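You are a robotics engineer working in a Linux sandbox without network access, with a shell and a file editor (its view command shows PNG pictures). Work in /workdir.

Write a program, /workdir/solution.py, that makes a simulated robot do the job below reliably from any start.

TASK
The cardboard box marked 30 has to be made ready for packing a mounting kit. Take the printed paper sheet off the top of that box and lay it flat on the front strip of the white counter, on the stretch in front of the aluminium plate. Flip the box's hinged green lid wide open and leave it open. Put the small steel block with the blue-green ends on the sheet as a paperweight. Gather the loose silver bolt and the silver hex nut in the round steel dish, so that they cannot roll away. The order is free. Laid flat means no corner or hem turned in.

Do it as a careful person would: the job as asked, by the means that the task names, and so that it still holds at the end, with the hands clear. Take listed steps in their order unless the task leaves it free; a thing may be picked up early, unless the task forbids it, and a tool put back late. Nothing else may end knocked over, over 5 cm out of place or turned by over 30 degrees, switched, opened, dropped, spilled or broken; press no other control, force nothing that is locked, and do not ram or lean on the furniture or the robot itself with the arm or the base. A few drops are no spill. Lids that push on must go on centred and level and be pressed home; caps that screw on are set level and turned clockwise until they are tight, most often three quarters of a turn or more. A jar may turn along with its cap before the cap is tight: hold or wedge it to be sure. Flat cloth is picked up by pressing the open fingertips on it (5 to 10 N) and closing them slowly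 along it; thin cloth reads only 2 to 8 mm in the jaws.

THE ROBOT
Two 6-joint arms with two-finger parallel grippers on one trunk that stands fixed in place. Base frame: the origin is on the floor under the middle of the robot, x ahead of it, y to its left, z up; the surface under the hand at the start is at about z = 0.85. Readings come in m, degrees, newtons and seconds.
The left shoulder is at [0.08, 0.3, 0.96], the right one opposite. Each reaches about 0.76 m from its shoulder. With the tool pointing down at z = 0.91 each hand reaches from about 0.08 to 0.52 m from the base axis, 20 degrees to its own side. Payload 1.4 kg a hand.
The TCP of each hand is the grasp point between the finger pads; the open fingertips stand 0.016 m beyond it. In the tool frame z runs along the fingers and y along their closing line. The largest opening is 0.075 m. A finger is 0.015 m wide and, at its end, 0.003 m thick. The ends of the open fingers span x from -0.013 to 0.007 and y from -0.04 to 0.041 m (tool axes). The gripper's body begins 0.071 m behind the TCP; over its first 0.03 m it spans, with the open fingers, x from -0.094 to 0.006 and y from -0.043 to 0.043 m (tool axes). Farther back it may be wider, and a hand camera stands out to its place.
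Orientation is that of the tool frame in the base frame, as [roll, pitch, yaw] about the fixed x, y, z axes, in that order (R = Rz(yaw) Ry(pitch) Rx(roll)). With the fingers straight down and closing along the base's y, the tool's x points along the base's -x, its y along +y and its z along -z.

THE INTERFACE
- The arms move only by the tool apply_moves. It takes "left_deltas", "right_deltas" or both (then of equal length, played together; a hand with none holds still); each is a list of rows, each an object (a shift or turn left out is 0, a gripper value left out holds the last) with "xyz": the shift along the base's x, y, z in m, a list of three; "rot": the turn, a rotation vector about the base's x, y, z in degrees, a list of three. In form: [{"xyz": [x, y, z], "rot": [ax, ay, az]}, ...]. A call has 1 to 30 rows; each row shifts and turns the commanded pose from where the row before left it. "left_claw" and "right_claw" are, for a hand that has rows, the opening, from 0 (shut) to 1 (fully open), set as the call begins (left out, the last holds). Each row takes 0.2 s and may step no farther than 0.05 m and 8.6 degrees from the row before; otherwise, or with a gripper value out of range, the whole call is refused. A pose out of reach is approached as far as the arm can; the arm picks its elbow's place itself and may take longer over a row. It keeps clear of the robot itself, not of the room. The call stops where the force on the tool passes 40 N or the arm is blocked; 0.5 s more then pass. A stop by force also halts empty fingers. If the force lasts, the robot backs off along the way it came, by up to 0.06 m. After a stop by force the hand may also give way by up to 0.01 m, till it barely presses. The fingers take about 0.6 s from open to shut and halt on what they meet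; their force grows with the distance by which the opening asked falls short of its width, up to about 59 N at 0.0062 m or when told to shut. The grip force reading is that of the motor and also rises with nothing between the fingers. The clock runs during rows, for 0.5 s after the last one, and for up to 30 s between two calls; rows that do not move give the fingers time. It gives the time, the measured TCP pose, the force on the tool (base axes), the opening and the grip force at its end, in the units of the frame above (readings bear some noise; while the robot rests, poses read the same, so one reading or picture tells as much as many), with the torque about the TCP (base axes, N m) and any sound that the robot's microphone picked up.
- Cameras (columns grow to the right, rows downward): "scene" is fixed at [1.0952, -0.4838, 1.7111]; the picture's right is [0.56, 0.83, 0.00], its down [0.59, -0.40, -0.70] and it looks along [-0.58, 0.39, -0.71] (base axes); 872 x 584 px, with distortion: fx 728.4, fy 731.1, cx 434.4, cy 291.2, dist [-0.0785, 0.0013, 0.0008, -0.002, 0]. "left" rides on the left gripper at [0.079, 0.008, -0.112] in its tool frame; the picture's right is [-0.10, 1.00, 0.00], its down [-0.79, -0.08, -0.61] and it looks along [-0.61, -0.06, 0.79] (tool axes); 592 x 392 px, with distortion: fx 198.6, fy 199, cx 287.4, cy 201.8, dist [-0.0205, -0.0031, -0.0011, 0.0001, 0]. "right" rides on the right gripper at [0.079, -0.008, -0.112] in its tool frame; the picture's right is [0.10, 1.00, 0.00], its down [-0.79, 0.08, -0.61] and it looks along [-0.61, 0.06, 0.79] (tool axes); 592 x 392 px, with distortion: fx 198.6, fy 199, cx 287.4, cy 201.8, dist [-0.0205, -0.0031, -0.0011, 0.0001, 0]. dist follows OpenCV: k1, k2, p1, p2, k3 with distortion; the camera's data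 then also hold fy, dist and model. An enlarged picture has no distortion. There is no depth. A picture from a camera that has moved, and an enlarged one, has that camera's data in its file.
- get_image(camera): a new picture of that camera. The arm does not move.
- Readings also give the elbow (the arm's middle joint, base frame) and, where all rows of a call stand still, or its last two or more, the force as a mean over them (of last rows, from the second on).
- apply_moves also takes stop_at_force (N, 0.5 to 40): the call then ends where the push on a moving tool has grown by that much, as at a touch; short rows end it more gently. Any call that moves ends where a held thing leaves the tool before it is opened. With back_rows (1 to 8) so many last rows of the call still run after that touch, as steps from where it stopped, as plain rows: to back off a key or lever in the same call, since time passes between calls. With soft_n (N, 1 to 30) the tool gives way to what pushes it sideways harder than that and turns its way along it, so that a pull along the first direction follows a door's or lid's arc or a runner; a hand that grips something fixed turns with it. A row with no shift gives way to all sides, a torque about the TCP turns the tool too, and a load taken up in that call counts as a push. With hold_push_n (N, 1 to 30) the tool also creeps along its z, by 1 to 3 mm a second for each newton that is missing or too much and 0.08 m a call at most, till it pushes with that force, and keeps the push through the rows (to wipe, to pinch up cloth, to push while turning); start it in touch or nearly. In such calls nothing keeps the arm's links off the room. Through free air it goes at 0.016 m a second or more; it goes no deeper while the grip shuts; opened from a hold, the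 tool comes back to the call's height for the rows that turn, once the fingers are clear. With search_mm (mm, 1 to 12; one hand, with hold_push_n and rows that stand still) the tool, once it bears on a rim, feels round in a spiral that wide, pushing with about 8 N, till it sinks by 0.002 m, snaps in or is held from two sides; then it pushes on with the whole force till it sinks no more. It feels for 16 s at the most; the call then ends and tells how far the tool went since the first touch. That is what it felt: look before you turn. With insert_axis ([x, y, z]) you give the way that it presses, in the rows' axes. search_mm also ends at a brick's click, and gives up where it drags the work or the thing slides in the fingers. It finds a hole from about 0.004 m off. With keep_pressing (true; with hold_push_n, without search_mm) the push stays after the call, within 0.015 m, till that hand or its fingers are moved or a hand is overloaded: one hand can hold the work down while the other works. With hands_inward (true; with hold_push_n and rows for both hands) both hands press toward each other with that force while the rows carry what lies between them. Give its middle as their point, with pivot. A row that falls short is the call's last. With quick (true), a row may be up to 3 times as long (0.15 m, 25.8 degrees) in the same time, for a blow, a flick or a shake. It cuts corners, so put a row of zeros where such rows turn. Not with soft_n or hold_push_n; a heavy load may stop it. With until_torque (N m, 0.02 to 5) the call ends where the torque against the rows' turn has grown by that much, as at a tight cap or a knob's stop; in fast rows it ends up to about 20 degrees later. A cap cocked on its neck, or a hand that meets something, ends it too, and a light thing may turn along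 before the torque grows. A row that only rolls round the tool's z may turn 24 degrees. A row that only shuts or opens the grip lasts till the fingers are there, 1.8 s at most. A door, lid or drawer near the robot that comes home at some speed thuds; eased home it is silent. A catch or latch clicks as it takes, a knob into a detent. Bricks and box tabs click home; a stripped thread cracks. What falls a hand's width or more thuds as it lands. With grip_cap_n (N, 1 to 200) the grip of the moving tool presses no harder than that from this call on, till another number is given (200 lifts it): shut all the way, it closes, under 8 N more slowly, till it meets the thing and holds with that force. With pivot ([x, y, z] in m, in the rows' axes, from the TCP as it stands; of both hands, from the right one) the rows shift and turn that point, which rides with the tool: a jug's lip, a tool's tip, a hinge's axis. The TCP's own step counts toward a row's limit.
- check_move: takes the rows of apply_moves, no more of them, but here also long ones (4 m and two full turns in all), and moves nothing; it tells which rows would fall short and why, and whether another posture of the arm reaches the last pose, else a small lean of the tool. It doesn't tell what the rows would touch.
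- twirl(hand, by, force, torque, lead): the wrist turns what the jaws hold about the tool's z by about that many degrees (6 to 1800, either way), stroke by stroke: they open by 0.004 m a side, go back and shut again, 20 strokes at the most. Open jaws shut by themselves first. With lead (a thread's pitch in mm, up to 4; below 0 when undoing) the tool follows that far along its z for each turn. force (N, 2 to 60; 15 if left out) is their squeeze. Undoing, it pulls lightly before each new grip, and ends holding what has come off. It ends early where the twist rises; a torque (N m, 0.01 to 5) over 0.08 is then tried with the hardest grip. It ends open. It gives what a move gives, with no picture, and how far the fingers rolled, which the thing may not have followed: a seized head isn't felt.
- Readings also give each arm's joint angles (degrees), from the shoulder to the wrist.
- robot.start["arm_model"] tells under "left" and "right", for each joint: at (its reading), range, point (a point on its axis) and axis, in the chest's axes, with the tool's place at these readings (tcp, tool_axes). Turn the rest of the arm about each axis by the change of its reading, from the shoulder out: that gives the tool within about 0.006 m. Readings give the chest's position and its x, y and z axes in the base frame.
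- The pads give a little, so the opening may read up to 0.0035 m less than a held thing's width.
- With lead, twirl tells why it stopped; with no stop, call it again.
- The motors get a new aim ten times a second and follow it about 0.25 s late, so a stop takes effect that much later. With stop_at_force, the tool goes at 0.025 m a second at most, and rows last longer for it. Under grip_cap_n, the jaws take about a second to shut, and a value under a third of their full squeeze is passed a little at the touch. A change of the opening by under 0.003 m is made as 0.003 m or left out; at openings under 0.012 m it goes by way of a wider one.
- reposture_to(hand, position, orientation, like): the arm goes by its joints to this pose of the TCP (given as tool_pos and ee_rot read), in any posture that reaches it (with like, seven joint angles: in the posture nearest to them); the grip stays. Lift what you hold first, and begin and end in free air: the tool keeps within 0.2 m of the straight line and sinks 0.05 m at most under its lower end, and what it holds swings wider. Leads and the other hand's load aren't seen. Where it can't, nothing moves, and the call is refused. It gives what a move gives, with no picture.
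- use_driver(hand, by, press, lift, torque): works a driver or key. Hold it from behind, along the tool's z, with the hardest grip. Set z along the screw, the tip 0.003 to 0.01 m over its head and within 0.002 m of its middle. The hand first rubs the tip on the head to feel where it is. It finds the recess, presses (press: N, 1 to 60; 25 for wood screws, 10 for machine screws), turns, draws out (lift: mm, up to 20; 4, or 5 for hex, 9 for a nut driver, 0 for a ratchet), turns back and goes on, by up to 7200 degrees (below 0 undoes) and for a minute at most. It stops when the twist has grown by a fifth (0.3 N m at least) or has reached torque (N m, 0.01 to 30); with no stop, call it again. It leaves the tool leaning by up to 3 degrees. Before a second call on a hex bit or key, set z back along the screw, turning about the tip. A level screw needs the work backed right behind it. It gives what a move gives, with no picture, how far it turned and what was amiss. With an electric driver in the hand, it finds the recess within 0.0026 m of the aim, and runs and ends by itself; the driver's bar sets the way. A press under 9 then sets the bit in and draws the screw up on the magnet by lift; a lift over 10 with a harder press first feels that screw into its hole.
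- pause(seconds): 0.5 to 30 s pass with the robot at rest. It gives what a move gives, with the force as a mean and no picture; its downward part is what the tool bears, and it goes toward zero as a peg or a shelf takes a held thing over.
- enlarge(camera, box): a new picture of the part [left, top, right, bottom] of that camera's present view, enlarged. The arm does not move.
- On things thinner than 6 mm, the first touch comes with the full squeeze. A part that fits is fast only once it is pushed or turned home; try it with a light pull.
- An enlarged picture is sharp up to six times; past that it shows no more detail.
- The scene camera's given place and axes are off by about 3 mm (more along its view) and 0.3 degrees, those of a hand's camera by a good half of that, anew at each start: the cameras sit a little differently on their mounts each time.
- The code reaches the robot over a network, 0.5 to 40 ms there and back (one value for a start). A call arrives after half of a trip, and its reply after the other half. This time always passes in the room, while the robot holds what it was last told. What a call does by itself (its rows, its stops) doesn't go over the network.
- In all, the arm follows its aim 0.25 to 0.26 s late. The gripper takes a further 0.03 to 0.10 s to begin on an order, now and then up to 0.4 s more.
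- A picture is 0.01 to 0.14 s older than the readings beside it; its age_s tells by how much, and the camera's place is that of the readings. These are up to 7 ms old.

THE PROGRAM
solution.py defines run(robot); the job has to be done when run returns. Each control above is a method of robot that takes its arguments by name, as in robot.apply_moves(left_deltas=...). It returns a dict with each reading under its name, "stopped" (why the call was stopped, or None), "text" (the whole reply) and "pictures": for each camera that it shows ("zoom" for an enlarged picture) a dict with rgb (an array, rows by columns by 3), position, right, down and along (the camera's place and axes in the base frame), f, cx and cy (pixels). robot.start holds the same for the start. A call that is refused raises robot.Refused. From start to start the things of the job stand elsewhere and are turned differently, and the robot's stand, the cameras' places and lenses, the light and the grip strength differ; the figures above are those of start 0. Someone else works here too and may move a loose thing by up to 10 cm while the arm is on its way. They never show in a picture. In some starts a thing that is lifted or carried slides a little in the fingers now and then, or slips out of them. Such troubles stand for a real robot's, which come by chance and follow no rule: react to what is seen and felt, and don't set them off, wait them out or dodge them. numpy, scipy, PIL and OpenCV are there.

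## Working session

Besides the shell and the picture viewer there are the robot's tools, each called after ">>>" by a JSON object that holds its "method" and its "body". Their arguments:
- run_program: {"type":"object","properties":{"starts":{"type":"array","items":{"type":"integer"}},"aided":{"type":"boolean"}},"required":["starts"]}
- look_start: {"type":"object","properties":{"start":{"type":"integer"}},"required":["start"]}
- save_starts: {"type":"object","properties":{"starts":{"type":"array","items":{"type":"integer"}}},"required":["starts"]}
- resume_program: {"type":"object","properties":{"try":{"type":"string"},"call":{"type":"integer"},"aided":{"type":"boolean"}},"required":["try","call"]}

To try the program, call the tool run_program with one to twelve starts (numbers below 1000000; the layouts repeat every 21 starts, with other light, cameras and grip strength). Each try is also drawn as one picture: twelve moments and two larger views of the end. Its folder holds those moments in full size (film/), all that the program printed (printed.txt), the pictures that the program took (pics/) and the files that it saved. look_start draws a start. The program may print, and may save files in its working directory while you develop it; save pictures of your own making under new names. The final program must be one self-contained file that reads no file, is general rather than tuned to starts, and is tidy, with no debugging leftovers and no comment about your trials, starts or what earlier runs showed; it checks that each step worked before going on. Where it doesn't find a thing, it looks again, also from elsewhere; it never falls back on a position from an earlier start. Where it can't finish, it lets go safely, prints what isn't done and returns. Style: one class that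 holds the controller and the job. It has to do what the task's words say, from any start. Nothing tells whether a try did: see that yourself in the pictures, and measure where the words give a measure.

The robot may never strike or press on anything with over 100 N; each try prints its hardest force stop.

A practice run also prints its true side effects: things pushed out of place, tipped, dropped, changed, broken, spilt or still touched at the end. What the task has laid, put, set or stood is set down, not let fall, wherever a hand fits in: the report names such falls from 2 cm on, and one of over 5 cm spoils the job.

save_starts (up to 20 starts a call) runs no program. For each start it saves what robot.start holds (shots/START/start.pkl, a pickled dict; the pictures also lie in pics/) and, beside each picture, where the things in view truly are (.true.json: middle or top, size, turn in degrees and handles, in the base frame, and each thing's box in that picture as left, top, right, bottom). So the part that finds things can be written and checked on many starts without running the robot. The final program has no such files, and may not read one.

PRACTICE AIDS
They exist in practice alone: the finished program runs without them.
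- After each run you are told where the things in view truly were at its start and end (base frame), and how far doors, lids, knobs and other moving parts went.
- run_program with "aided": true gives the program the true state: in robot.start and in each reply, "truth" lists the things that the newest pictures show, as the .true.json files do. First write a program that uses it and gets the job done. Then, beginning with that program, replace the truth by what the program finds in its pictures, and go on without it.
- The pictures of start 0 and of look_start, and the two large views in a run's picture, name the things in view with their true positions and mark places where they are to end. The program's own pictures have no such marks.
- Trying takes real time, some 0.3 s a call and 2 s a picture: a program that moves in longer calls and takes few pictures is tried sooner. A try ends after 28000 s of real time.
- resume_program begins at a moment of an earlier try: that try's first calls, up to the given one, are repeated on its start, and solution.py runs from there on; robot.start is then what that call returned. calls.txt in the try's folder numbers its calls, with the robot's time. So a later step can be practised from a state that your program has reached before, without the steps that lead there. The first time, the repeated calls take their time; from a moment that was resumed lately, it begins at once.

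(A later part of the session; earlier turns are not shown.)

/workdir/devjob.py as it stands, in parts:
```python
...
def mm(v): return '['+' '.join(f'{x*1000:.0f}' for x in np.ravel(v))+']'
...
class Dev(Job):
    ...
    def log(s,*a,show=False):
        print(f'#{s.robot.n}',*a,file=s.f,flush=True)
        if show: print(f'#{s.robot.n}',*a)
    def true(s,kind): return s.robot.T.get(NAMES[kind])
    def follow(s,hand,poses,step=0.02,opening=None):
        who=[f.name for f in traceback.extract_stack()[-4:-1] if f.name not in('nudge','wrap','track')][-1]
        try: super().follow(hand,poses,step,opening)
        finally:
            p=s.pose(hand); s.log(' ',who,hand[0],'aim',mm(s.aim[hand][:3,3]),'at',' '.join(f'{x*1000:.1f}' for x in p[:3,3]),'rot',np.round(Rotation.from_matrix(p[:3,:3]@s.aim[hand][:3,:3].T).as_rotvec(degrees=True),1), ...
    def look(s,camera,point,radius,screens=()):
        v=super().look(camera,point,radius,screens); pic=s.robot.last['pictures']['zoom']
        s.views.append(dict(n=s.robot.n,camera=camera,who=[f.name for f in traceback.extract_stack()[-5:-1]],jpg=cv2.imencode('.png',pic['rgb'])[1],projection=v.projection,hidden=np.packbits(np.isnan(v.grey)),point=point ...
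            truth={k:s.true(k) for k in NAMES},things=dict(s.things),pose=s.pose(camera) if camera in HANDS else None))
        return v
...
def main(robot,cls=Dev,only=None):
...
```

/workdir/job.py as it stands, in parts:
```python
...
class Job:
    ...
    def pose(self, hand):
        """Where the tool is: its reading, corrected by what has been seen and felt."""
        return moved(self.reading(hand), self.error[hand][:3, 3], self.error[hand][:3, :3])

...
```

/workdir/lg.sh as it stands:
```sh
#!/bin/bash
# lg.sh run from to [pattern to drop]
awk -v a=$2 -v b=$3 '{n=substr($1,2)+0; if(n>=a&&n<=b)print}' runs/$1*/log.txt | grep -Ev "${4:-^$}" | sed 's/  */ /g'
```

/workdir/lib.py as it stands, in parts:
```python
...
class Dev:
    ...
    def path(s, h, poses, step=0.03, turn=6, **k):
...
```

```bash
cd /workdir && sed -n 760,1170p job.py
```

```text
                return
            lead = (self.aim[hand] - self.pose(hand))[:3, 3] * [1, 1, 0]
            self.follow(hand, [moved(self.pose(hand), clear + 0.008 * UP)], 0.012)
        raise RuntimeError(f"the fingers do not come down round the {kind}")

    def pick(self, kind, goals):
        """Pick a part up so that it can be taken to one of the goals; return the hand that holds it."""
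        cost, hand, grasp = self.plan_grasp(kind, goals)
        if cost > AWKWARD:
            handy = self.free_places(kind, [0.4, np.clip(goals[0, 1], -0.08, 0.08)])
            if self.plan_grasp(kind, handy)[0] < cost - 30:
                self.relocate(kind, handy)
                self.find(kind)
                cost, hand, grasp = self.plan_grasp(kind, goals)
        if cost == np.inf:
            raise RuntimeError(f"no hand can take the {kind} to its place")
        part = PARTS[kind]
        self.straddle(hand, kind, grasp)
        sink = (part.opening - part.width) / 2 * abs(grasp[2, 1]) + 0.003 * (kind != "block")
        self.follow(hand, [moved(self.aim[hand], -sink * UP)] * 4, opening=part.width + 0.01)
        if kind == "block":
            self.track(hand, moved(self.pose(hand), np.outer([0.005, 0.005, 0.006], UP)))
        self.held[hand] = kind
        self.grip(hand, 0)
        self.nudge(hand, 0.04 * UP)
        self.check_hold(hand)
        return hand

    def check_hold(self, hand):
        kind = self.held[hand]
        if self.now[hand + "_opening"] < (0.5 * PARTS[kind].width if kind in PARTS else 0.0004):
            raise RuntimeError(f"the {kind} is not between the fingers")

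    def carry(self, hand, goals, height):
        """Take the held part to height above the best of the goals; return the pose in which it is to be set down."""
        costs, drops = self.plan_drops(hand, self.held[hand], self.aim[hand][None], goals, (0, 5, 10, 15))
        if costs[0] == np.inf:
            raise RuntimeError(f"the place for the {self.held[hand]} is out of reach")
        self.travel(hand, moved(drops[0], height * UP))
        self.check_hold(hand)
        return drops[0]

    def set_down(self, hand, drop):
        """Lower the held part until it rests and, if that is at the right height, let it go; tell whether it was."""
        height = (self.pose(hand) - drop)[2, 3]
        self.track(hand, moved(drop, np.outer(np.linspace(max(height - 0.008, 0.02), 0.015, 3), UP)), 0.012)
        self.touch(hand, 0.05)
        self.check_hold(hand)
        if (self.pose(hand) - drop)[2, 3] > 0.018:
            self.nudge(hand, 0.03 * UP)
            return False
        kind, pose = self.held.pop(hand), self.pose(hand)
        ground = outside(drop, np.vstack(fingers(PARTS[kind].width)))[:, 2].min()
        self.things[kind] = frame([*outside(pose, PINCH)[:2], ground], turn(UP, heading(pose)))
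        # A part that is let go under pressure may jump and turn over.
        self.relax(hand)
        self.grip(hand, self.now[hand + "_opening"] + 0.012)
        self.nudge(hand, 0.05 * UP)
        return True

    def relocate(self, kind, goals):
        """Move a part to the best of some goals on the counter."""
        hand = self.pick(kind, goals)
        if not self.set_down(hand, self.carry(hand, goals, 0.03)):
            raise RuntimeError(f"something is in the {kind}'s way")
        self.withdraw()

    def free_places(self, kind, *wishes):
        """Goals on the front strip that leave room for the hand, the cheaper the nearer they are to a wished place."""
        offsets = lattice(np.arange(-0.06, 0.061, 0.03), np.arange(-0.09, 0.091, 0.03))
        places = np.vstack([np.column_stack([wish + offsets, np.full(len(offsets), COUNTER)]) for wish in wishes])
        crowded = self.relief(places[:, None] + np.vstack([radius * CIRCLE for radius in (0.025, 0.05, 0.07)]), [kind])
        near_edge = inside(self.bench, places)[:, 0] < STRETCH[0, 0] + 0.06
        costs = np.tile(200 * np.linalg.norm(offsets, axis=1), len(wishes)) + 5000 * crowded.max(1) + 200 * near_edge
        return np.column_stack([places, costs])[np.argsort(costs)[:8]]

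    # --- bolt and nut

    def in_dish(self, kind):
        """Whether a part has been seen to rest on the dish's floor."""
        return kind in self.things and self.things[kind][2, 3] > DISH_FLOOR - 0.005

    def stowed(self, kind):
        self.find("dish")
        if not self.in_dish(kind):
            self.find(kind)
        return self.in_dish(kind)

    def stow(self, kind):
        def goals():
            offsets = np.vstack([[0, 0, 0], 0.016 * CIRCLE[::3], *[0.024 * CIRCLE[::3]] * (kind == "nut")])
            places = [*self.things["dish"][:2, 3], DISH_FLOOR] + offsets
            return np.column_stack([places, 600 * np.linalg.norm(offsets, axis=1)])

        hand = self.pick(kind, goals())
        for _ in range(5):
            drop = self.carry(hand, goals(), RIM - DISH_FLOOR + CLEAR)
            before = self.things["dish"]
            if kind == "bolt":
                # To one side, which leaves the nut room near the middle.
                sides = moved(drop, np.outer([-0.016, 0.016], turn(UP, heading(drop))[:, 1]))
                drop = min(sides, key=partial(apart, before))
            if not self.sight(hand, "dish", 0.13, 0.37):
                self.withdraw()
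                self.find("dish")
                continue
            rise = (RIM - self.things["dish"][2, 3]) * UP
            self.correct(hand, rise)
            self.things["dish"] = moved(self.things["dish"], rise)
            shift = (self.things["dish"] - before)[:3, 3] * [1, 1, 0]
            if np.linalg.norm(shift) < 0.02 and self.set_down(hand, moved(drop, shift)):
                break
        else:
            raise RuntimeError(f"the {kind} does not go into the dish")
        if not self.sight(hand, kind, 0.04, 0.37):
            del self.things[kind]
            self.lost.add(kind)

    # --- sheet

    def box_hand(self):
        return "left" if self.things["box"][1, 3] > 0 else "right"

    def at_box(self, hand, place, pitch, anchor=TIP, yaw=10):
        """The pose, with one finger above the other, that puts a point of the tool at a place of the box's frame."""
        return self.things["box"] @ frame(np.array(place), attitude(-yaw * SIDE[hand], pitch, 90 * SIDE[hand]), anchor)

    def over_box(self):
        """The pose from which a hand sees both the front and the top of the box."""
        return self.at_box(self.box_hand(), [-0.1, 0, 0.05], 42)

    def sheet_on_box(self):
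        return "sheet" in self.things and self.things["sheet"][2, 3] > BOX_TOP - 0.01

    def jut(self, sheets):
        """How far sheets at these poses stick out of the stretch in front of the plate, in depth and sideways."""
        corners = inside(self.bench, spread(sheets, SHEET_CORNERS))[..., :2]
        return np.maximum(STRETCH[0] - corners, corners - STRETCH[1]).max(-2)

    def on_sheet(self, kind, margin=0.0):
        limits = [SHEET_DEPTH / 2 - margin, SHEET_WIDTH / 2 - margin, 0.02]
        return kind in self.things and np.all(np.abs(inside(self.things["sheet"], self.things[kind][:3, 3])) < limits)

    def sheet_laid(self):
        sheet = self.find("sheet")
        return not self.sheet_on_box() and np.all(self.jut(sheet) < [0.004, 0.045])

    def sheet_places(self, yaws, skip=()):
        """Poses for the sheet on the counter, and their costs: low where it is free and well in front of the plate."""
        x, y, yaw = lattice(np.arange(-0.3, -0.175, 0.01), np.arange(-0.15, 0.051, 0.01), yaws).T
        sheets = self.bench @ frame(np.column_stack([x, y, 0 * x + COUNTER - BOX_TOP]), turn(UP, yaw))
        covered = spread(sheets, lattice(np.linspace(-0.06, 0.12, 16), np.linspace(-0.088, 0.088, 16), [0]))
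        crowded = self.relief(covered, ["box", *skip]).max(1)
        return sheets, (20000 * crowded + np.maximum(0, self.jut(sheets) + [0.018, 0.012]) @ [4000, 1000]
                        + 150 * np.hypot(x + 0.22, y + 0.025))

    def plan_layout(self, hand):
        """The cost, the tool's pose and the sheet's pose for laying the sheet down, held as it now lies on the box."""
        skew = heading(self.things["sheet"]) - heading(self.things["box"])
        sheets, costs = self.sheet_places(skew + np.arange(-14, 15, 7))
        plans = []
        for index in np.argsort(costs)[:150]:
            spin = heading(sheets[index]) - heading(self.things["sheet"])
            for pitch, height, bend in ((63, 0.022, 0), (55, 0.026, 4), (47, 0.032, 8)):
                axes = turn(UP, spin) @ self.at_box(hand, [0, 0, 0], pitch)[:3, :3]
                tips = outside(sheets[index], [BITE - SHEET_DEPTH / 2, 0, height])
                plans.append((costs[index] + bend + 0.15 * abs(spin), frame(tips, axes, TIP), sheets[index]))
        costs, poses, sheets = map(np.array, zip(*plans))
        costs += self.rate(hand, [poses, moved(poses, -0.04 * AHEAD)], 0.02)
        return costs.min(), poses[costs.argmin()], sheets[costs.argmin()]

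    def sheet_edge(self):
        """The middle of the sheet's front edge, in the box's frame."""
        return inside(self.things["box"], outside(self.things["sheet"], [-SHEET_DEPTH / 2, 0, 0]))

    def overhang(self, hand):
        """Look at the sheet on the box and return how far its edge juts out in front."""
        if not (self.sight(hand, "sheet", 0.04) and self.sheet_on_box()):
            raise RuntimeError("the sheet is not where it was")
        return -BOX_DEPTH / 2 - self.sheet_edge()[0]

    def press(self, hand, depth, back):
        """Lower the hand on to what is under it, and lean on that a little; back is the way toward the robot."""
        self.touch(hand, depth, 0.15 * back)
        self.nudge(hand, max(0, 0.018 - (self.pose(hand) - self.aim[hand])[2, 3]) * (0.5 * back - UP), 0.004)

    def stroke(self, hand, length, pitch):
        """With the lower finger before the box's front, press the upper finger's pad on the sheet and draw it back."""
        box, opening = self.things["box"], 0.057 / np.sin(np.radians(pitch))
        pad, back = TIP + opening / 2 * SIDE[hand] * LEFT, -box[:3, 0]
        lane, deepest = inside(box, self.things["sheet"][:3, 3])[1], opening * np.cos(np.radians(pitch)) - 0.007

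        def above(depth, height):
            return self.at_box(hand, [depth - BOX_DEPTH / 2, lane, height], pitch, pad)

        def reach():
            return inside(box, outside(self.pose(hand), pad))[0] + BOX_DEPTH / 2

        self.follow(hand, [above(-0.025, 0.05), above(-0.025, 0.02)], opening=opening)
        self.track(hand, [above(0.012, 0.018), above(deepest, 0.012)])
        self.press(hand, 0.03, back)
        end = max(reach() - length, 0.008)
        for _ in range(8):
            if reach() > end + 0.003:
                self.nudge(hand, 0.005 * back, 0.003)
        self.relax(hand, 0.005)
        self.nudge(hand, 0.022 * UP)
        self.follow(hand, [above(-0.03, 0.03), above(-0.03, 0.06)])

    def slide_sheet(self, hand):
        """Stroke the sheet forward on the box until its edge can be gripped; the flatter, the more strokes it takes."""
        lookout = self.over_box()
        self.travel(hand, lookout, FULL)
        try:
            self.align(hand)
        except RuntimeError:
            # A sheet that already juts out hides the box's front from above.
            self.follow(hand, [self.at_box(hand, [-0.13, 0, 0.04], 50), self.at_box(hand, [-0.13, 0, 0.005], 78)])
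            self.align(hand)
            self.follow(hand, [self.at_box(hand, [-0.13, 0, 0.05], 50), lookout])
        for pitch in (57, 57, 59, 61, 63, 65, 65):
            missing = OVERHANG - self.overhang(hand)
            if missing < 0.007:
                return
            self.stroke(hand, missing, pitch)
            self.follow(hand, [lookout])
        raise RuntimeError("the sheet does not slide")

    def shift_sheet(self):
        """Drag a sheet that lies on the counter to its place, with both fingertips pressed on it."""
        sheet = self.things["sheet"]
        skew = wrap(heading(sheet) - heading(self.bench), 180)
        twist = np.clip(-skew, -25, 25)
        places, costs = self.sheet_places([skew + twist], ["block"] if self.on_sheet("block") else [])
        shift = (places[np.argmin(costs + [200 * apart(place, sheet) for place in places])] - sheet)[:3, 3] * [1, 1, 0]
        x, y, pitch, yaw = lattice((0, -0.035, 0.035), (0, -0.04, 0.04), range(12, 56, 6), (0, -15, 15)).T
        spots, plans = outside(sheet, np.column_stack([x, y, 0 * x])), []
        for hand in HANDS:
            starts = frame(spots, attitude(self.bearing(hand, spots) + yaw, pitch), TIP)
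            costs = self.rate(hand, [moved(starts, 0.05 * UP), starts, moved(starts, shift, turn(UP, twist))], 0.06)
            costs += 300 * np.hypot(x, y) + 0.3 * pitch + 0.2 * np.abs(yaw)
            plans.append((costs.min(), hand, starts[costs.argmin()]))
        cost, hand, start = min(plans, key=lambda plan: plan[0])
        if cost == np.inf:
            raise RuntimeError("the sheet lies out of reach")
        self.travel(hand, moved(start, 0.05 * UP), 0.06)
        self.follow(hand, [moved(start, 0.02 * UP)])
        self.press(hand, 0.05, turn(UP, heading(start))[:, 0])
        end = self.pose(hand)[:3, 3] + shift
        for spin in turn(UP, twist * np.array([0.7, 0.3, 0])):
            self.follow(hand, [moved(self.aim[hand], (end - self.pose(hand)[:3, 3]) * [0.9, 0.9, 0], spin)], 0.005)
        self.relax(hand, 0.005)
        self.nudge(hand, 0.04 * UP)

    def grip_sheet(self, hand):
        """Take the jutting edge of the sheet between the fingers and draw the sheet off the box."""
        def by_edge(depth, height, pitch=78):
            x, y, _ = self.sheet_edge()
            return self.at_box(hand, [x + depth, y, height], pitch)

        self.follow(hand, [by_edge(-0.035, 0.04, 50), by_edge(-0.03, 0.005)])
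        self.grip(hand, 0.04)
        self.align(hand)
        # Gripped below the lid's level, the sheet would take a crease.
        way_in = [by_edge(-0.018, 0), by_edge(-0.008, 0), by_edge(0.006, 0.002), by_edge(BITE, 0.004)]
        self.track(hand, way_in, 0.008)
        self.held[hand] = "sheet"
        self.grip(hand, 0)
        self.check_hold(hand)
        return [by_edge(0.01, 0.014), by_edge(-0.05, 0.008), by_edge(-0.09, -0.012, 68)]

    def clear_stretch(self):
        """Move the block aside if it leaves the sheet no good place."""
        with suppress(RuntimeError):
            self.find("block")
        self.withdraw()
        hindrance = self.sheet_places([0])[1].min() - self.sheet_places([0], ["block"])[1].min()
        if hindrance > 30 and not self.on_sheet("block"):
            asides = outside(self.bench, [[-0.24, -0.25, 0], [-0.24, 0.2, 0]])[:, :2]
            self.relocate("block", self.free_places("block", *asides))

    def lay_sheet(self):
        self.clear_stretch()
        if not self.sheet_on_box():
            return self.shift_sheet()
        if apart(self.things["sheet"], self.things["box"]) > 0.06:
            self.things["box"] = self.things["sheet"]
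        hand = self.box_hand()
        self.slide_sheet(hand)
        way_out = self.grip_sheet(hand)
        _, layout, self.things["sheet"] = self.plan_layout(hand)
        self.follow(hand, way_out, 0.01)
        error = np.clip((self.things["box"] - self.bench)[:3, 3], -0.02, 0.02)
        self.track(hand, moved(layout, error + np.outer([0.016, 0.008, 0], UP + AHEAD)))
        self.check_hold(hand)
        del self.held[hand]
        loose = self.aim[hand] @ frame(0.011 * SIDE[hand] * LEFT)
        self.follow(hand, [loose] * 3, opening=0.022)
        steep = moved(loose, -0.01 * AHEAD, turn(loose[:3, 0] * SIDE[hand], 25))
        self.follow(hand, [steep, moved(steep, -0.035 * AHEAD)], 0.01)

    # --- lid

    def by_hinge(self, hand, angle, radius, pitch, lane=0.0):
        """The pose that puts the fingertips at an angle and a radius about the lid's hinge."""
        place = outside(hinged(np.eye(4), angle), [-radius, lane, 0])
        return self.at_box(hand, place, pitch, yaw=11 + angle / 18)

    def see_lid(self, hand):
        """Look down at the box from in front of it and note how far its lid stands open."""
        self.follow(hand, [self.by_hinge(hand, 17, 0.16, 58)])
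        self.align(hand)
        self.lid = lid_angle(self.look(hand, outside(self.things["box"], [0.02, 0, 0.03]), 0.2), self.things["box"])

    def catch_lid(self, hand):
        """Slide the fingertips up the box's front till they take the lid's edge along, and leave it ajar."""
        self.follow(hand, [self.by_hinge(hand, 1, 0.15, 80)])
        self.align(hand)
        approach = [self.by_hinge(hand, self.lid - 5, radius, 80) for radius in (0.137, 0.127, 0.118, 0.112)]
        self.track(hand, approach, 0.005)
        push, inward = min(0.006 + 0.002 * self.catches, 0.01), self.things["box"][:3, 0]
        self.catches += 1
        self.follow(hand, [moved(self.by_hinge(hand, angle, BOX_DEPTH, 80), (push + 0.0001 * angle) * inward)
                           for angle in np.linspace(self.lid - 6, 44, 14)], 0.003)
        self.follow(hand, [self.by_hinge(hand, 44, 0.14, 80), self.by_hinge(hand, 27, 0.165, 70)], 0.01)

    def sweep_lid(self, hand):
        """Reach in under the lid's flap, push the lid over to its stop, and come back above the box."""
        entry = min(self.lid - 10, 30) / 2
        self.track(hand, [self.by_hinge(hand, *stage, 85, 0.035) for stage in (
            (0.7 * entry, 0.15), (0.7 * entry, 0.135), (0.85 * entry, 0.115), (1.1 * entry, 0.085))])
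        with suppress(RuntimeError):
            self.follow(hand, [self.by_hinge(hand, *stage, 0.035) for stage in (
                (25, 0.08, 85), (45, 0.075, 85), (70, 0.07, 85), (90, 0.058, 85), (105, 0.048, 82),
                (122, 0.039, 78), (138, 0.033, 74))], 0.008)
            self.track(hand, [self.by_hinge(hand, *stage, 0.035) for stage in ((147, 0.031, 71), (154, 0.03, 68))])
        self.follow(hand, [self.by_hinge(hand, 80, 0.045, 70, 0.035), self.by_hinge(hand, 30, 0.11, 62, 0.02)])

    def open_lid(self):
        if "sheet" not in self.things or self.sheet_on_box():
            raise RuntimeError("the sheet may still be on the lid")
        if self.lid < 5:
            self.sight("scene", "box", 0.11)
        hand = self.box_hand()
        self.travel(hand, self.by_hinge(hand, 20, 0.18, 55), 0)
        self.see_lid(hand)
        if self.lid < AJAR:
            self.catch_lid(hand)
            self.see_lid(hand)
        if self.lid < AJAR:
            raise RuntimeError("the fingertips did not catch the lid")
        if self.lid < WIDE_OPEN:
            self.sweep_lid(hand)
            self.see_lid(hand)

    # --- block

    def sheet_weighted(self):
        self.find("sheet")
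        self.find("block")
        return self.on_sheet("block", 0.03)

    def weight_sheet(self):
        if self.sheet_on_box():
            raise RuntimeError("the sheet is not on the counter")
        self.relocate("block", np.array([[*self.things["sheet"][:2, 3], COUNTER + 0.005, 0]]))

    # --- the whole job

    def achieve(self, done, act, tries):
        """Act, so many times at the most, until a fresh look shows that a step is done; tell whether it is."""
        for attempt in range(tries + 1):
            try:
                self.let_go()
                self.withdraw()
                if self.bench is None:
                    self.bench = self.things["sheet"] = self.find("box")
                if done():
                    return True
                if attempt < tries:
                    self.acts += 1
                    act()
            except (RuntimeError, self.robot.Refused) as trouble:
                print(f"Starting a step afresh: {trouble}.")
        return False

    def run(self):
        """Go through the steps, and through them again until nothing more needs doing."""
        steps = [("the bolt is not in the dish", partial(self.stowed, "bolt"), partial(self.stow, "bolt")),
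                 ("the nut is not in the dish", partial(self.stowed, "nut"), partial(self.stow, "nut")),
                 ("the sheet does not lie in front of the plate", self.sheet_laid, self.lay_sheet),
                 ("the lid is not wide open", lambda: self.lid >= WIDE_OPEN, self.open_lid),
                 ("the block is not on the sheet", self.sheet_weighted, self.weight_sheet)]
        for tries in TRIES:
            self.acts = 0
            undone = [complaint for complaint, done, act in steps if not self.achieve(done, act, tries)]
            if not self.acts:
                break
        with suppress(RuntimeError, self.robot.Refused):
            self.let_go()
            self.withdraw()
        print(f"Not done: {'; '.join(undone)}." if undone else "The job is done.")


def run(robot):
    Job(robot).run()
```

```bash
cd /workdir && cat devjob.py && cat sm.py && cat vw.py && python3 sm.py 049_start126 && ls runs/049_start126 runs/049_start126/film
```

```text
import sys,pickle,time,os,traceback,json; sys.path.insert(0,'/workdir')
import job
from job import *
NAMES={'nut':'nut','bolt':'bolt','block':'small sample block','dish':'steel parts dish','sheet':'printed paper sheet','box':'white cardboard box','lid':'white cardboard box lid'}
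def mm(v): return '['+' '.join(f'{x*1000:.0f}' for x in np.ravel(v))+']'
LIMIT=7
class Abort(Exception): pass
class Proxy:
    def __init__(s,r):
        s.r=r; s.Refused=r.Refused; s.T={}; s.n=0; s.pics=[]; s.start=r.start; s.resumed=r.start['clock']>0.3; s.fresh=None
        if s.resumed:
            n=os.getcwd().split('start')[-1]; s.start=pickle.load(open(f'/workdir/tmp/start{n}.pkl','rb'))
            s.fresh=r.pause(seconds=0.5)
        else:
            n=os.getcwd().split('start')[-1]; pickle.dump({k:v for k,v in r.start.items() if k!='truth'},open(f'/workdir/tmp/start{n}.pkl','wb'))
        s.note(r.start)
    def note(s,rep):
        for t in rep.get('truth',[]): s.T[t['name']]=t
    def __getattr__(s,name):
        def f(**k):
            rep=getattr(s.r,name)(**k); s.n+=1; s.note(rep); s.last=rep; return rep
        return f
class Dev(Job):
    only=None
    def __init__(s,robot):
        s.f=open('log.txt','w'); s.views=[]; s.t0=time.time()
        super().__init__(Proxy(robot))
        if s.robot.fresh:
            s.now.update(s.robot.fresh); s.aim={h:s.pose(h) for h in HANDS}
    def log(s,*a,show=False):
        print(f'#{s.robot.n}',*a,file=s.f,flush=True)
        if show: print(f'#{s.robot.n}',*a)
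    def true(s,kind): return s.robot.T.get(NAMES[kind])
    def follow(s,hand,poses,step=0.02,opening=None):
        who=[f.name for f in traceback.extract_stack()[-4:-1] if f.name not in('nudge','wrap','track')][-1]
        try: super().follow(hand,poses,step,opening)
        finally:
            p=s.pose(hand); s.log(' ',who,hand[0],'aim',mm(s.aim[hand][:3,3]),'at',' '.join(f'{x*1000:.1f}' for x in p[:3,3]),'rot',np.round(Rotation.from_matrix(p[:3,:3]@s.aim[hand][:3,:3].T).as_rotvec(degrees=True),1),'op %.1f'%(1000*s.now[hand+'_opening']),'F',np.round(s.now[hand+'_contact_force']).astype(int))
    def look(s,camera,point,radius,screens=()):
        v=super().look(camera,point,radius,screens); pic=s.robot.last['pictures']['zoom']
        s.views.append(dict(n=s.robot.n,camera=camera,who=[f.name for f in traceback.extract_stack()[-5:-1]],jpg=cv2.imencode('.png',pic['rgb'])[1],projection=v.projection,hidden=np.packbits(np.isnan(v.grey)),point=point,radius=radius,
            truth={k:s.true(k) for k in NAMES},things=dict(s.things),pose=s.pose(camera) if camera in HANDS else None))
        return v
    def glimpse(s,camera,kind,centre,radius,expected=None):
        out=super().glimpse(camera,kind,centre,radius,expected); t=s.true(kind); s.views[-1].update(kind=kind,centre=centre,search=radius)
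        s.log('glimpse',camera,kind,radius,'; '.join(f'{sc:.2f} {mm(p[:3,3])} {heading(p):.0f}' for sc,p in out[:3]),'| true',t and (mm(t['centre']),t.get('yaw')))
        return out
    def align(s,hand):
        old=job.fit; sc=[]
        def f(*a): r=old(*a); sc.insert(0,r[0]); return r
        job.fit=f
        try: super().align(hand)
        finally:
            job.fit=old; t=s.true('box'); l=s.true('lid')
            s.log('align',hand,'%.2f'%sc[0],'dz',mm(s.error[hand][2,3]),np.round(Rotation.from_matrix(s.error[hand][:3,:3]).as_rotvec(degrees=True),1),'box',mm(s.things['box'][:2,3]),'%.1f'%heading(s.things['box']),'| true',t and (mm(t['centre'][:2]),t['yaw']+90),l and l['now'])
    def overhang(s,hand):
        o=super().overhang(hand); t=s.true('sheet'); s.log('overhang',mm(o),'yaw %.1f'%heading(s.things['sheet']),t and (mm(t['centre']),t.get('lies_open')),s.true('box') and mm(s.true('box')['centre'])); return o
    def plan_grasp(s,kind,goals):
        c,h,g=super().plan_grasp(kind,goals)
        if c<np.inf: s.log('grasp',kind,h,mm(g[:3,3]),'tilt %.0f lean %.0f yaw %.0f cost %.0f'%(np.degrees(np.arccos(-g[2,2])),np.degrees(np.arcsin(g[2,1])),heading(g),c))
        return c,h,g
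    def achieve(s,done,act,tries):
        name=getattr(act,'__name__',None) or act.args[0]
        if s.only and name not in s.only: return True
        ok=super().achieve(done,act,tries); s.log('STEP',name,ok,'t=%.0f real=%.0f'%(s.now['clock'],time.time()-s.t0),show=not ok); return ok
    def finish(s):
        pickle.dump(s.views,open('views.pkl','wb'))
def main(robot,cls=Dev,only=None):
    d=cls(robot); d.only=only
    cnt=[0]
    def pr(*a):
        d.log(*a,show=True); cnt[0]+=a[0].startswith('Starting')
        if cnt[0]>=LIMIT or time.time()-d.t0>1500: raise Abort()
    job.print=pr
    real=job.lid_angle
    def lid(view,box):
        t=d.true('lid'); 
        try: a=real(view,box)
        except NotImplementedError: a=t['now']
        d.log('lid',a,'true',t and (t['now'],mm(t['pivot']))); return a
    job.lid_angle=lid
    try: d.run()
    except Abort: print('dev abort')
    finally: d.finish()
import sys,glob,re,os
for d in sorted(glob.glob(f'/workdir/runs/{sys.argv[1]}*')):
    if not os.path.exists(d+'/log.txt'): continue
    L=open(d+'/log.txt').read().splitlines(); o=[os.path.basename(d)]
    for l in L:
        w=l.split()
        if len(w)<2: continue
        if w[1]=='grasp': o.append(f'{w[0]} {w[2]}:{w[3][0]} t{w[8]}')
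        elif w[1]=='glimpse' and w[2]!='scene': o.append(w[5][1:] if w[5]!='|' else '-')
        elif w[1]=='overhang': o.append('oh'+w[2][1:-1]+'/'+w[4].split('.')[0])
        elif w[1]=='align': o.append('al'+w[3][1:])
        elif w[1]=='lid': o.append(f'lid{w[2]}({w[4][1:-1]})')
        elif w[1]=='Starting': o.append('!!'+w[0]+' '+' '.join(w[5:]))
        elif w[1]=='STEP': o.append(('' if w[3]=='True' else 'FAILED ')+'|')
    print(' '.join(o),L[-1].split()[-1] if 'STEP' in L[-1] else '')
import pickle,glob,cv2,numpy as np,sys
from job import *
def load(run): return pickle.load(open(glob.glob(f'/workdir/runs/{run}*/views.pkl')[0],'rb'))
def rgb(v): return cv2.imdecode(v['jpg'],1)
def view(v):
    im=rgb(v); return develop(im,v['projection'],np.unpackbits(v['hidden'])[:im.shape[0]*im.shape[1]].reshape(im.shape[:2])>0)
def tile(ims,cols,w,out='/workdir/tmp/a.png'):
    ims=[cv2.resize(np.uint8(i if i.ndim==3 else np.dstack([i]*3)),(w,int(w*i.shape[0]/i.shape[1])),interpolation=cv2.INTER_AREA) for i in ims]
    h=max(i.shape[0] for i in ims); rows=(len(ims)+cols-1)//cols; M=np.zeros((rows*h,cols*w,3),np.uint8)
    for k,i in enumerate(ims): M[k//cols*h:k//cols*h+i.shape[0],k%cols*w:k%cols*w+w]=i
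    cv2.imwrite(out,M[...,::-1])
def label(im,t): im=im.copy(); s=im.shape[1]/450; cv2.putText(im,str(t),(5,int(25*s)),0,.8*s,(255,0,0),max(1,int(2*s))); return im
if __name__=='__main__':
    ims=[]
    for a in sys.argv[3:]:
        run,ns=a.split(':'); V={v['n']:v for v in load(run)}
        ims+=[label(rgb(V[int(n)]),f'{run}#{n}') for n in ns.split(',')]
    tile(ims,int(sys.argv[1]),int(sys.argv[2]))
049_start126 #14 bolt:r t15 .82 .78 .48 .88 | #51 nut:l t30 .75 .90 .95 .54 .88 | al.80 .87 oh-0/0 .88 oh21/0 .88 oh35/1 al.61 | al.79 lid0(-0.0) al.78 al.76 lid51(46.5) al.76 lid165(165.0) | #190 block:l t0 .70 .72 | | | | | | 
runs/049_start126:
calls.txt
film
film.png
log.txt
pics
printed.txt
solution.py
views.pkl

runs/049_start126/film:
00_0s.png
01_24s.png
02_41s.png
03_57s.png
04_75s.png
05_94s.png
06_125s.png
07_148s.png
08_175s.png
09_218s.png
10_261s.png
11_291s.png
```

```bash
cd /workdir && ./lg.sh 049_start126 188 260; cat runs/049_start126/printed.txt | tail -20; tail -50 runs/049_start126/calls.txt
```

```text
#188 travel l aim [270 360 1030] at 271.5 360.1 1035.4 rot [ 0.2 -1.2 -0. ] op 0.0 F [1 0 2]
#188 STEP open_lid True t=238 real=470
#189 glimpse scene sheet 0.11 0.90 [422 24 851] -6; 0.41 [471 -2 918] -5 | true ('[423 23 850]', None)
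#190 glimpse scene block 0.03 0.73 [426 289 850] 100 | true ('[428 288 859]', -81.0)
#190 grasp block left [426 289 866] tilt 0 lean 0 yaw -80 cost 5
#192 travel l aim [426 289 936] at 422.3 287.8 935.9 rot [-0.6 -0.4 0.4] op 74.8 F [-3 0 -1]
#193 straddle l aim [426 289 905] at 424.5 287.3 909.5 rot [-0.5 -1.1 0.4] op 74.8 F [1 0 2]
#194 glimpse left block 0.04 0.70 [433 289 850] 100 | true ('[428 288 859]', -81.0)
#195 straddle l aim [433 289 874] at 432.1 287.6 877.0 rot [-0.5 -1. 0.4] op 74.8 F [1 1 3]
#196 touch l aim [433 289 870] at 432.4 287.4 874.2 rot [-0.5 -1.1 0.4] op 74.8 F [0 1 1]
#197 touch l aim [433 289 866] at 433.0 287.3 869.7 rot [-0.5 -1.1 0.4] op 74.8 F [0 0 2]
#198 touch l aim [433 289 862] at 431.8 287.0 865.8 rot [-0.5 -1. 0.4] op 74.6 F [3 2 3]
#199 touch l aim [433 289 858] at 431.9 287.1 865.6 rot [-0.5 -1. 0.4] op 74.6 F [0 1 4]
#200 touch l aim [433 289 854] at 431.9 287.2 865.3 rot [-0.5 -1. 0.4] op 74.8 F [3 1 7]
#201 glimpse left block 0.03 0.72 [433 290 850] 100 | true ('[428 288 859]', -81.0)
#202 pick l aim [433 289 855] at 426.7 286.0 865.4 rot [-0.8 0.1 0.2] op 57.1 F [1 1 8]
#203 pick l aim [427 286 870] at 425.7 285.6 866.5 rot [-0.1 -0. 0.3] op 56.6 F [5 2 0]
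#204 pick l aim [428 286 874] at 424.6 285.0 867.5 rot [-0.1 0.2 0.3] op 56.6 F [ 1 1 -1]
#205 pick l aim [429 287 877] at 423.9 285.1 869.2 rot [-0.2 0.5 0.3] op 56.6 F [-2 0 -2]
#206 grip l aim [429 287 877] at 423.3 285.5 870.2 rot [-0.2 0.7 0.4] op 46.3 F [-2 0 0]
#207 pick l aim [429 287 917] at 422.3 286.2 905.8 rot [-0.3 1.2 0.5] op 46.3 F [-1 0 -4]
#208 travel l aim [422 25 901] at 418.9 23.8 900.7 rot [-0.5 0.3 0.4] op 46.3 F [-5 4 -3]
#209 set_down l aim [422 25 893] at 420.8 22.0 896.1 rot [-0.8 0. 0.4] op 46.3 F [ 4 -2 2]
#210 set_down l aim [424 27 887] at 421.3 23.8 889.7 rot [-0.6 0.2 0.5] op 46.3 F [0 0 1]
#211 set_down l aim [425 27 883] at 421.8 24.1 885.9 rot [-0.6 0.2 0.6] op 46.3 F [1 0 1]
#212 touch l aim [425 27 879] at 422.2 23.8 882.1 rot [-0.6 0.2 0.6] op 46.3 F [ 0 -1 1]
#213 touch l aim [425 27 875] at 421.6 24.0 878.2 rot [-0.6 0.2 0.6] op 46.3 F [0 0 1]
#214 touch l aim [425 27 871] at 421.4 23.8 874.9 rot [-0.6 0.1 0.6] op 46.3 F [0 0 0]
#215 touch l aim [425 27 867] at 422.2 23.5 871.4 rot [-0.7 0.1 0.6] op 46.3 F [ 0 -1 3]
#216 touch l aim [425 27 863] at 422.2 23.3 871.2 rot [-0.7 0.1 0.6] op 46.3 F [ 2 -2 5]
#217 touch l aim [425 27 859] at 422.2 23.2 871.1 rot [-0.9 0.2 0.6] op 46.3 F [ 5 -4 7]
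#218 relax l aim [422 23 871] at 420.8 21.8 871.6 rot [-0.9 0.1 0.6] op 46.3 F [0 2 1]
#219 grip l aim [422 23 871] at 421.7 20.5 871.8 rot [-0.9 -0.3 0.6] op 58.2 F [ 1 -1 0]
#220 set_down l aim [422 23 921] at 419.0 22.8 911.0 rot [-0.3 0.9 0.5] op 58.2 F [ 0 0 -2]
#221 withdraw l aim [422 23 951] at 420.3 22.0 946.6 rot [-0.5 0.3 0.5] op 58.2 F [-5 4 -3]
#222 withdraw l aim [420 22 972] at 419.9 22.3 972.2 rot [0. 0. 0.] op 58.2 F [ 6 -3 2]
#224 travel l aim [270 360 1030] at 269.1 359.0 1028.0 rot [0.1 0.1 0.4] op 58.2 F [ 2 -1 2]
#225 glimpse scene sheet 0.11 0.64 [418 26 851] -7; 0.26 [467 -1 918] -6 | true ('[419 25 850]', None)
#226 glimpse scene block 0.03 0.54 [430 17 855] 68; 0.32 [447 53 855] 64 | true ('[425 20 860]', -115.0)
#226 STEP weight_sheet True t=287 real=552
#227 glimpse scene dish 0.11 0.66 [350 -145 892] 0 | true ('[351 -146 871]', -12.0)
#227 STEP bolt True t=287 real=554
#228 glimpse scene dish 0.11 0.66 [350 -145 892] 0 | true ('[351 -146 871]', -12.0)
#228 STEP nut True t=287 real=555
#229 glimpse scene sheet 0.11 0.64 [418 26 851] -7; 0.26 [467 -1 918] -6 | true ('[419 25 850]', None)
#229 STEP lay_sheet True t=287 real=558
#229 STEP open_lid True t=287 real=558
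#230 glimpse scene sheet 0.11 0.64 [418 26 851] -7; 0.26 [467 -1 918] -6 | true ('[419 25 850]', None)
#231 glimpse scene block 0.03 0.57 [430 17 855] 68; 0.25 [404 -13 855] 52 | true ('[425 20 860]', -115.0)
#231 STEP weight_sheet True t=287 real=564
#231 The job is done.
#231 The job is done.
182 227.8 s apply_moves
183 229.2 s apply_moves
184 229.2 s enlarge
185 230.7 s enlarge
186 231.7 s apply_moves
187 232.6 s apply_moves
188 238.5 s apply_moves
189 238.6 s enlarge
190 240.2 s enlarge
191 247.4 s apply_moves
192 248.7 s apply_moves
193 249.9 s apply_moves
194 249.9 s enlarge
195 251.6 s apply_moves
196 252.3 s apply_moves
197 253.0 s apply_moves
198 253.8 s apply_moves
199 254.5 s apply_moves
200 255.2 s apply_moves
201 255.2 s enlarge
202 257.1 s apply_moves
203 258.0 s apply_moves
204 258.7 s apply_moves
205 259.4 s apply_moves
206 261.0 s apply_moves
207 262.5 s apply_moves
208 266.1 s apply_moves
209 266.8 s apply_moves
210 267.5 s apply_moves
211 268.2 s apply_moves
212 268.9 s apply_moves
213 269.7 s apply_moves
214 270.4 s apply_moves
215 271.1 s apply_moves
216 271.8 s apply_moves
217 272.5 s apply_moves
218 273.5 s apply_moves
219 275.0 s apply_moves
220 276.7 s apply_moves
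221 277.6 s apply_moves
222 278.6 s apply_moves
223 285.1 s apply_moves
224 286.6 s apply_moves
225 286.6 s enlarge
226 288.1 s enlarge
227 288.3 s enlarge
228 288.4 s enlarge
229 288.5 s enlarge
230 289.9 s enlarge
231 291.3 s enlarge
```

```bash
cd /workdir && python3 vw.py 3 560 049_start126:189,190,194,201,225,226; ls tmp | head -100
```

```text
a.png
b.png
d10.png
d18.png
d8.png
e1.py
e2.py
e3.py
e4.py
e5.py
e6.py
e7.py
front_rect.png
job_031.py
job_c4.py
job_c5.py
job_c6.py
job_c7.py
m0.png
m1.png
m2.png
m3.png
plan_new.txt
plan_old.txt
sheet_rect.png
snap0.png
snap1.png
snap2.png
snap3.png
snap4.png
start0.pkl
start10.pkl
start101.pkl
start102.pkl
start103.pkl
start108.pkl
start109.pkl
start110.pkl
start111.pkl
start112.pkl
start113.pkl
start114.pkl
start115.pkl
start116.pkl
start117.pkl
start119.pkl
start12.pkl
start120.pkl
start121.pkl
start123.pkl
start126.pkl
start129.pkl
start130.pkl
start131.pkl
start132.pkl
start134.pkl
start136.pkl
start137.pkl
start138.pkl
start14.pkl
start16.pkl
start24.pkl
start25.pkl
start28.pkl
start30.pkl
start32.pkl
start36.pkl
start42.pkl
start45.pkl
start46.pkl
start47.pkl
start48.pkl
start49.pkl
start5.pkl
start50.pkl
start51.pkl
start52.pkl
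start53.pkl
start6.pkl
start8.pkl
t_reach.py
t_stat.py
wrap.py
```

View /workdir/tmp/a.png

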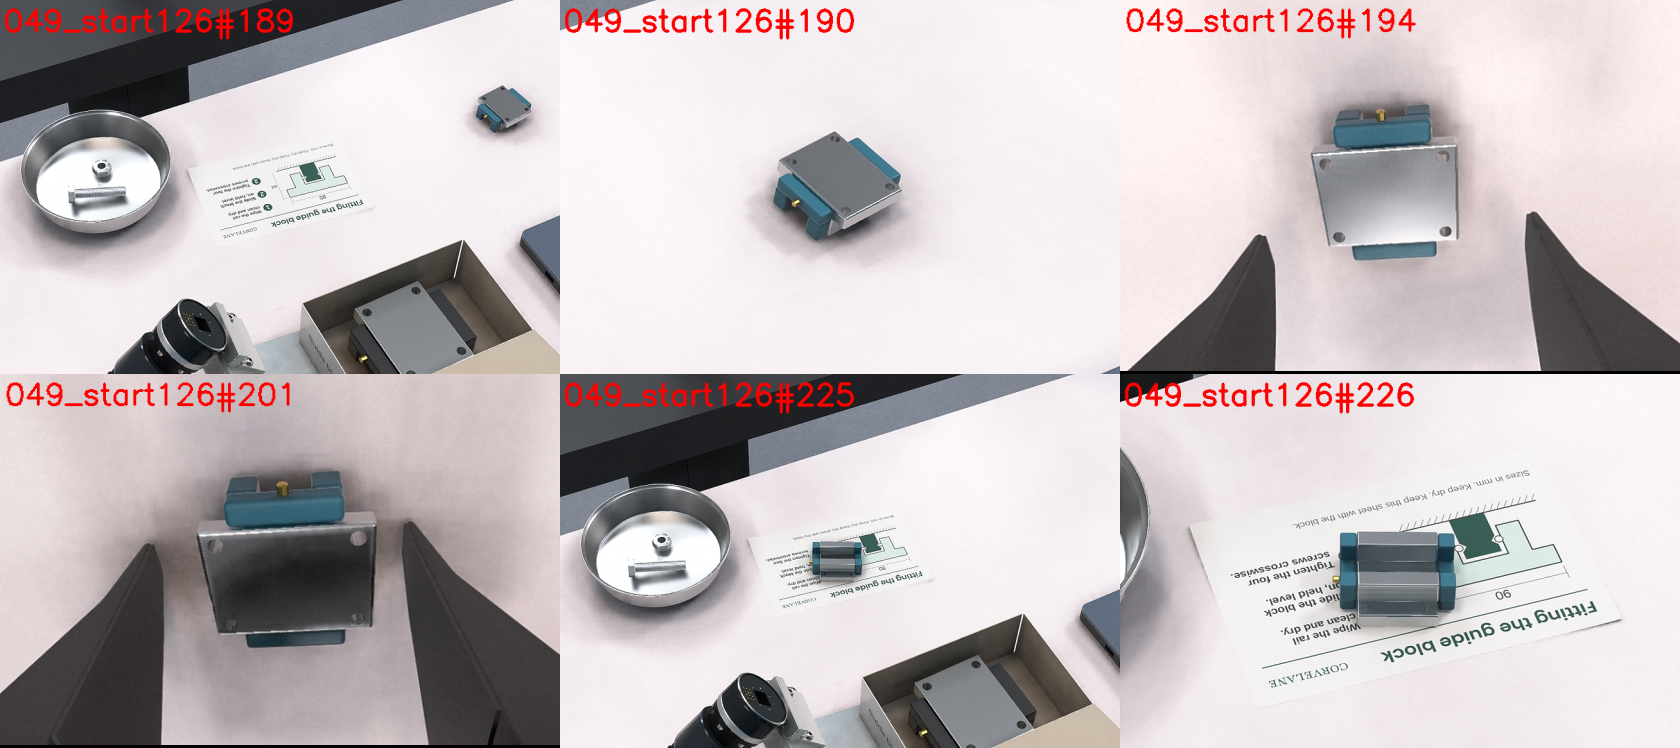

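```bash
cd /workdir && cat > solution.py <<'EOF'
import sys; sys.path.insert(0,'/workdir')
import devjob,job
from devjob import *
class T(Dev):
    def run(s):
        def show(tag):
            p=s.pose('left')[:3,3]
            s.look('scene',np.array([0.422,0.023,0.86]),0.06); s.look('left',p,0.06)
            t=s.true('block'); u=s.true('sheet')
            s.log(tag,mm(p),'op %.1f'%(1000*s.now['left_opening']),'block',t and (np.round(np.array(t['centre'])*1000,1),t.get('yaw'),t.get('size')),'sheet',u and (np.round(np.array(u['centre'])*1000,1),u.get('size')),show=True)
        show('start')
        s.opening['left']=0
        for op in (0.044,0.047,0.05,0.054,0.058):
            s.follow('left',[s.aim['left']]*3,opening=op); show(op)
def run(robot): devjob.main(robot,T)
EOF
```

```text
(no output)
```

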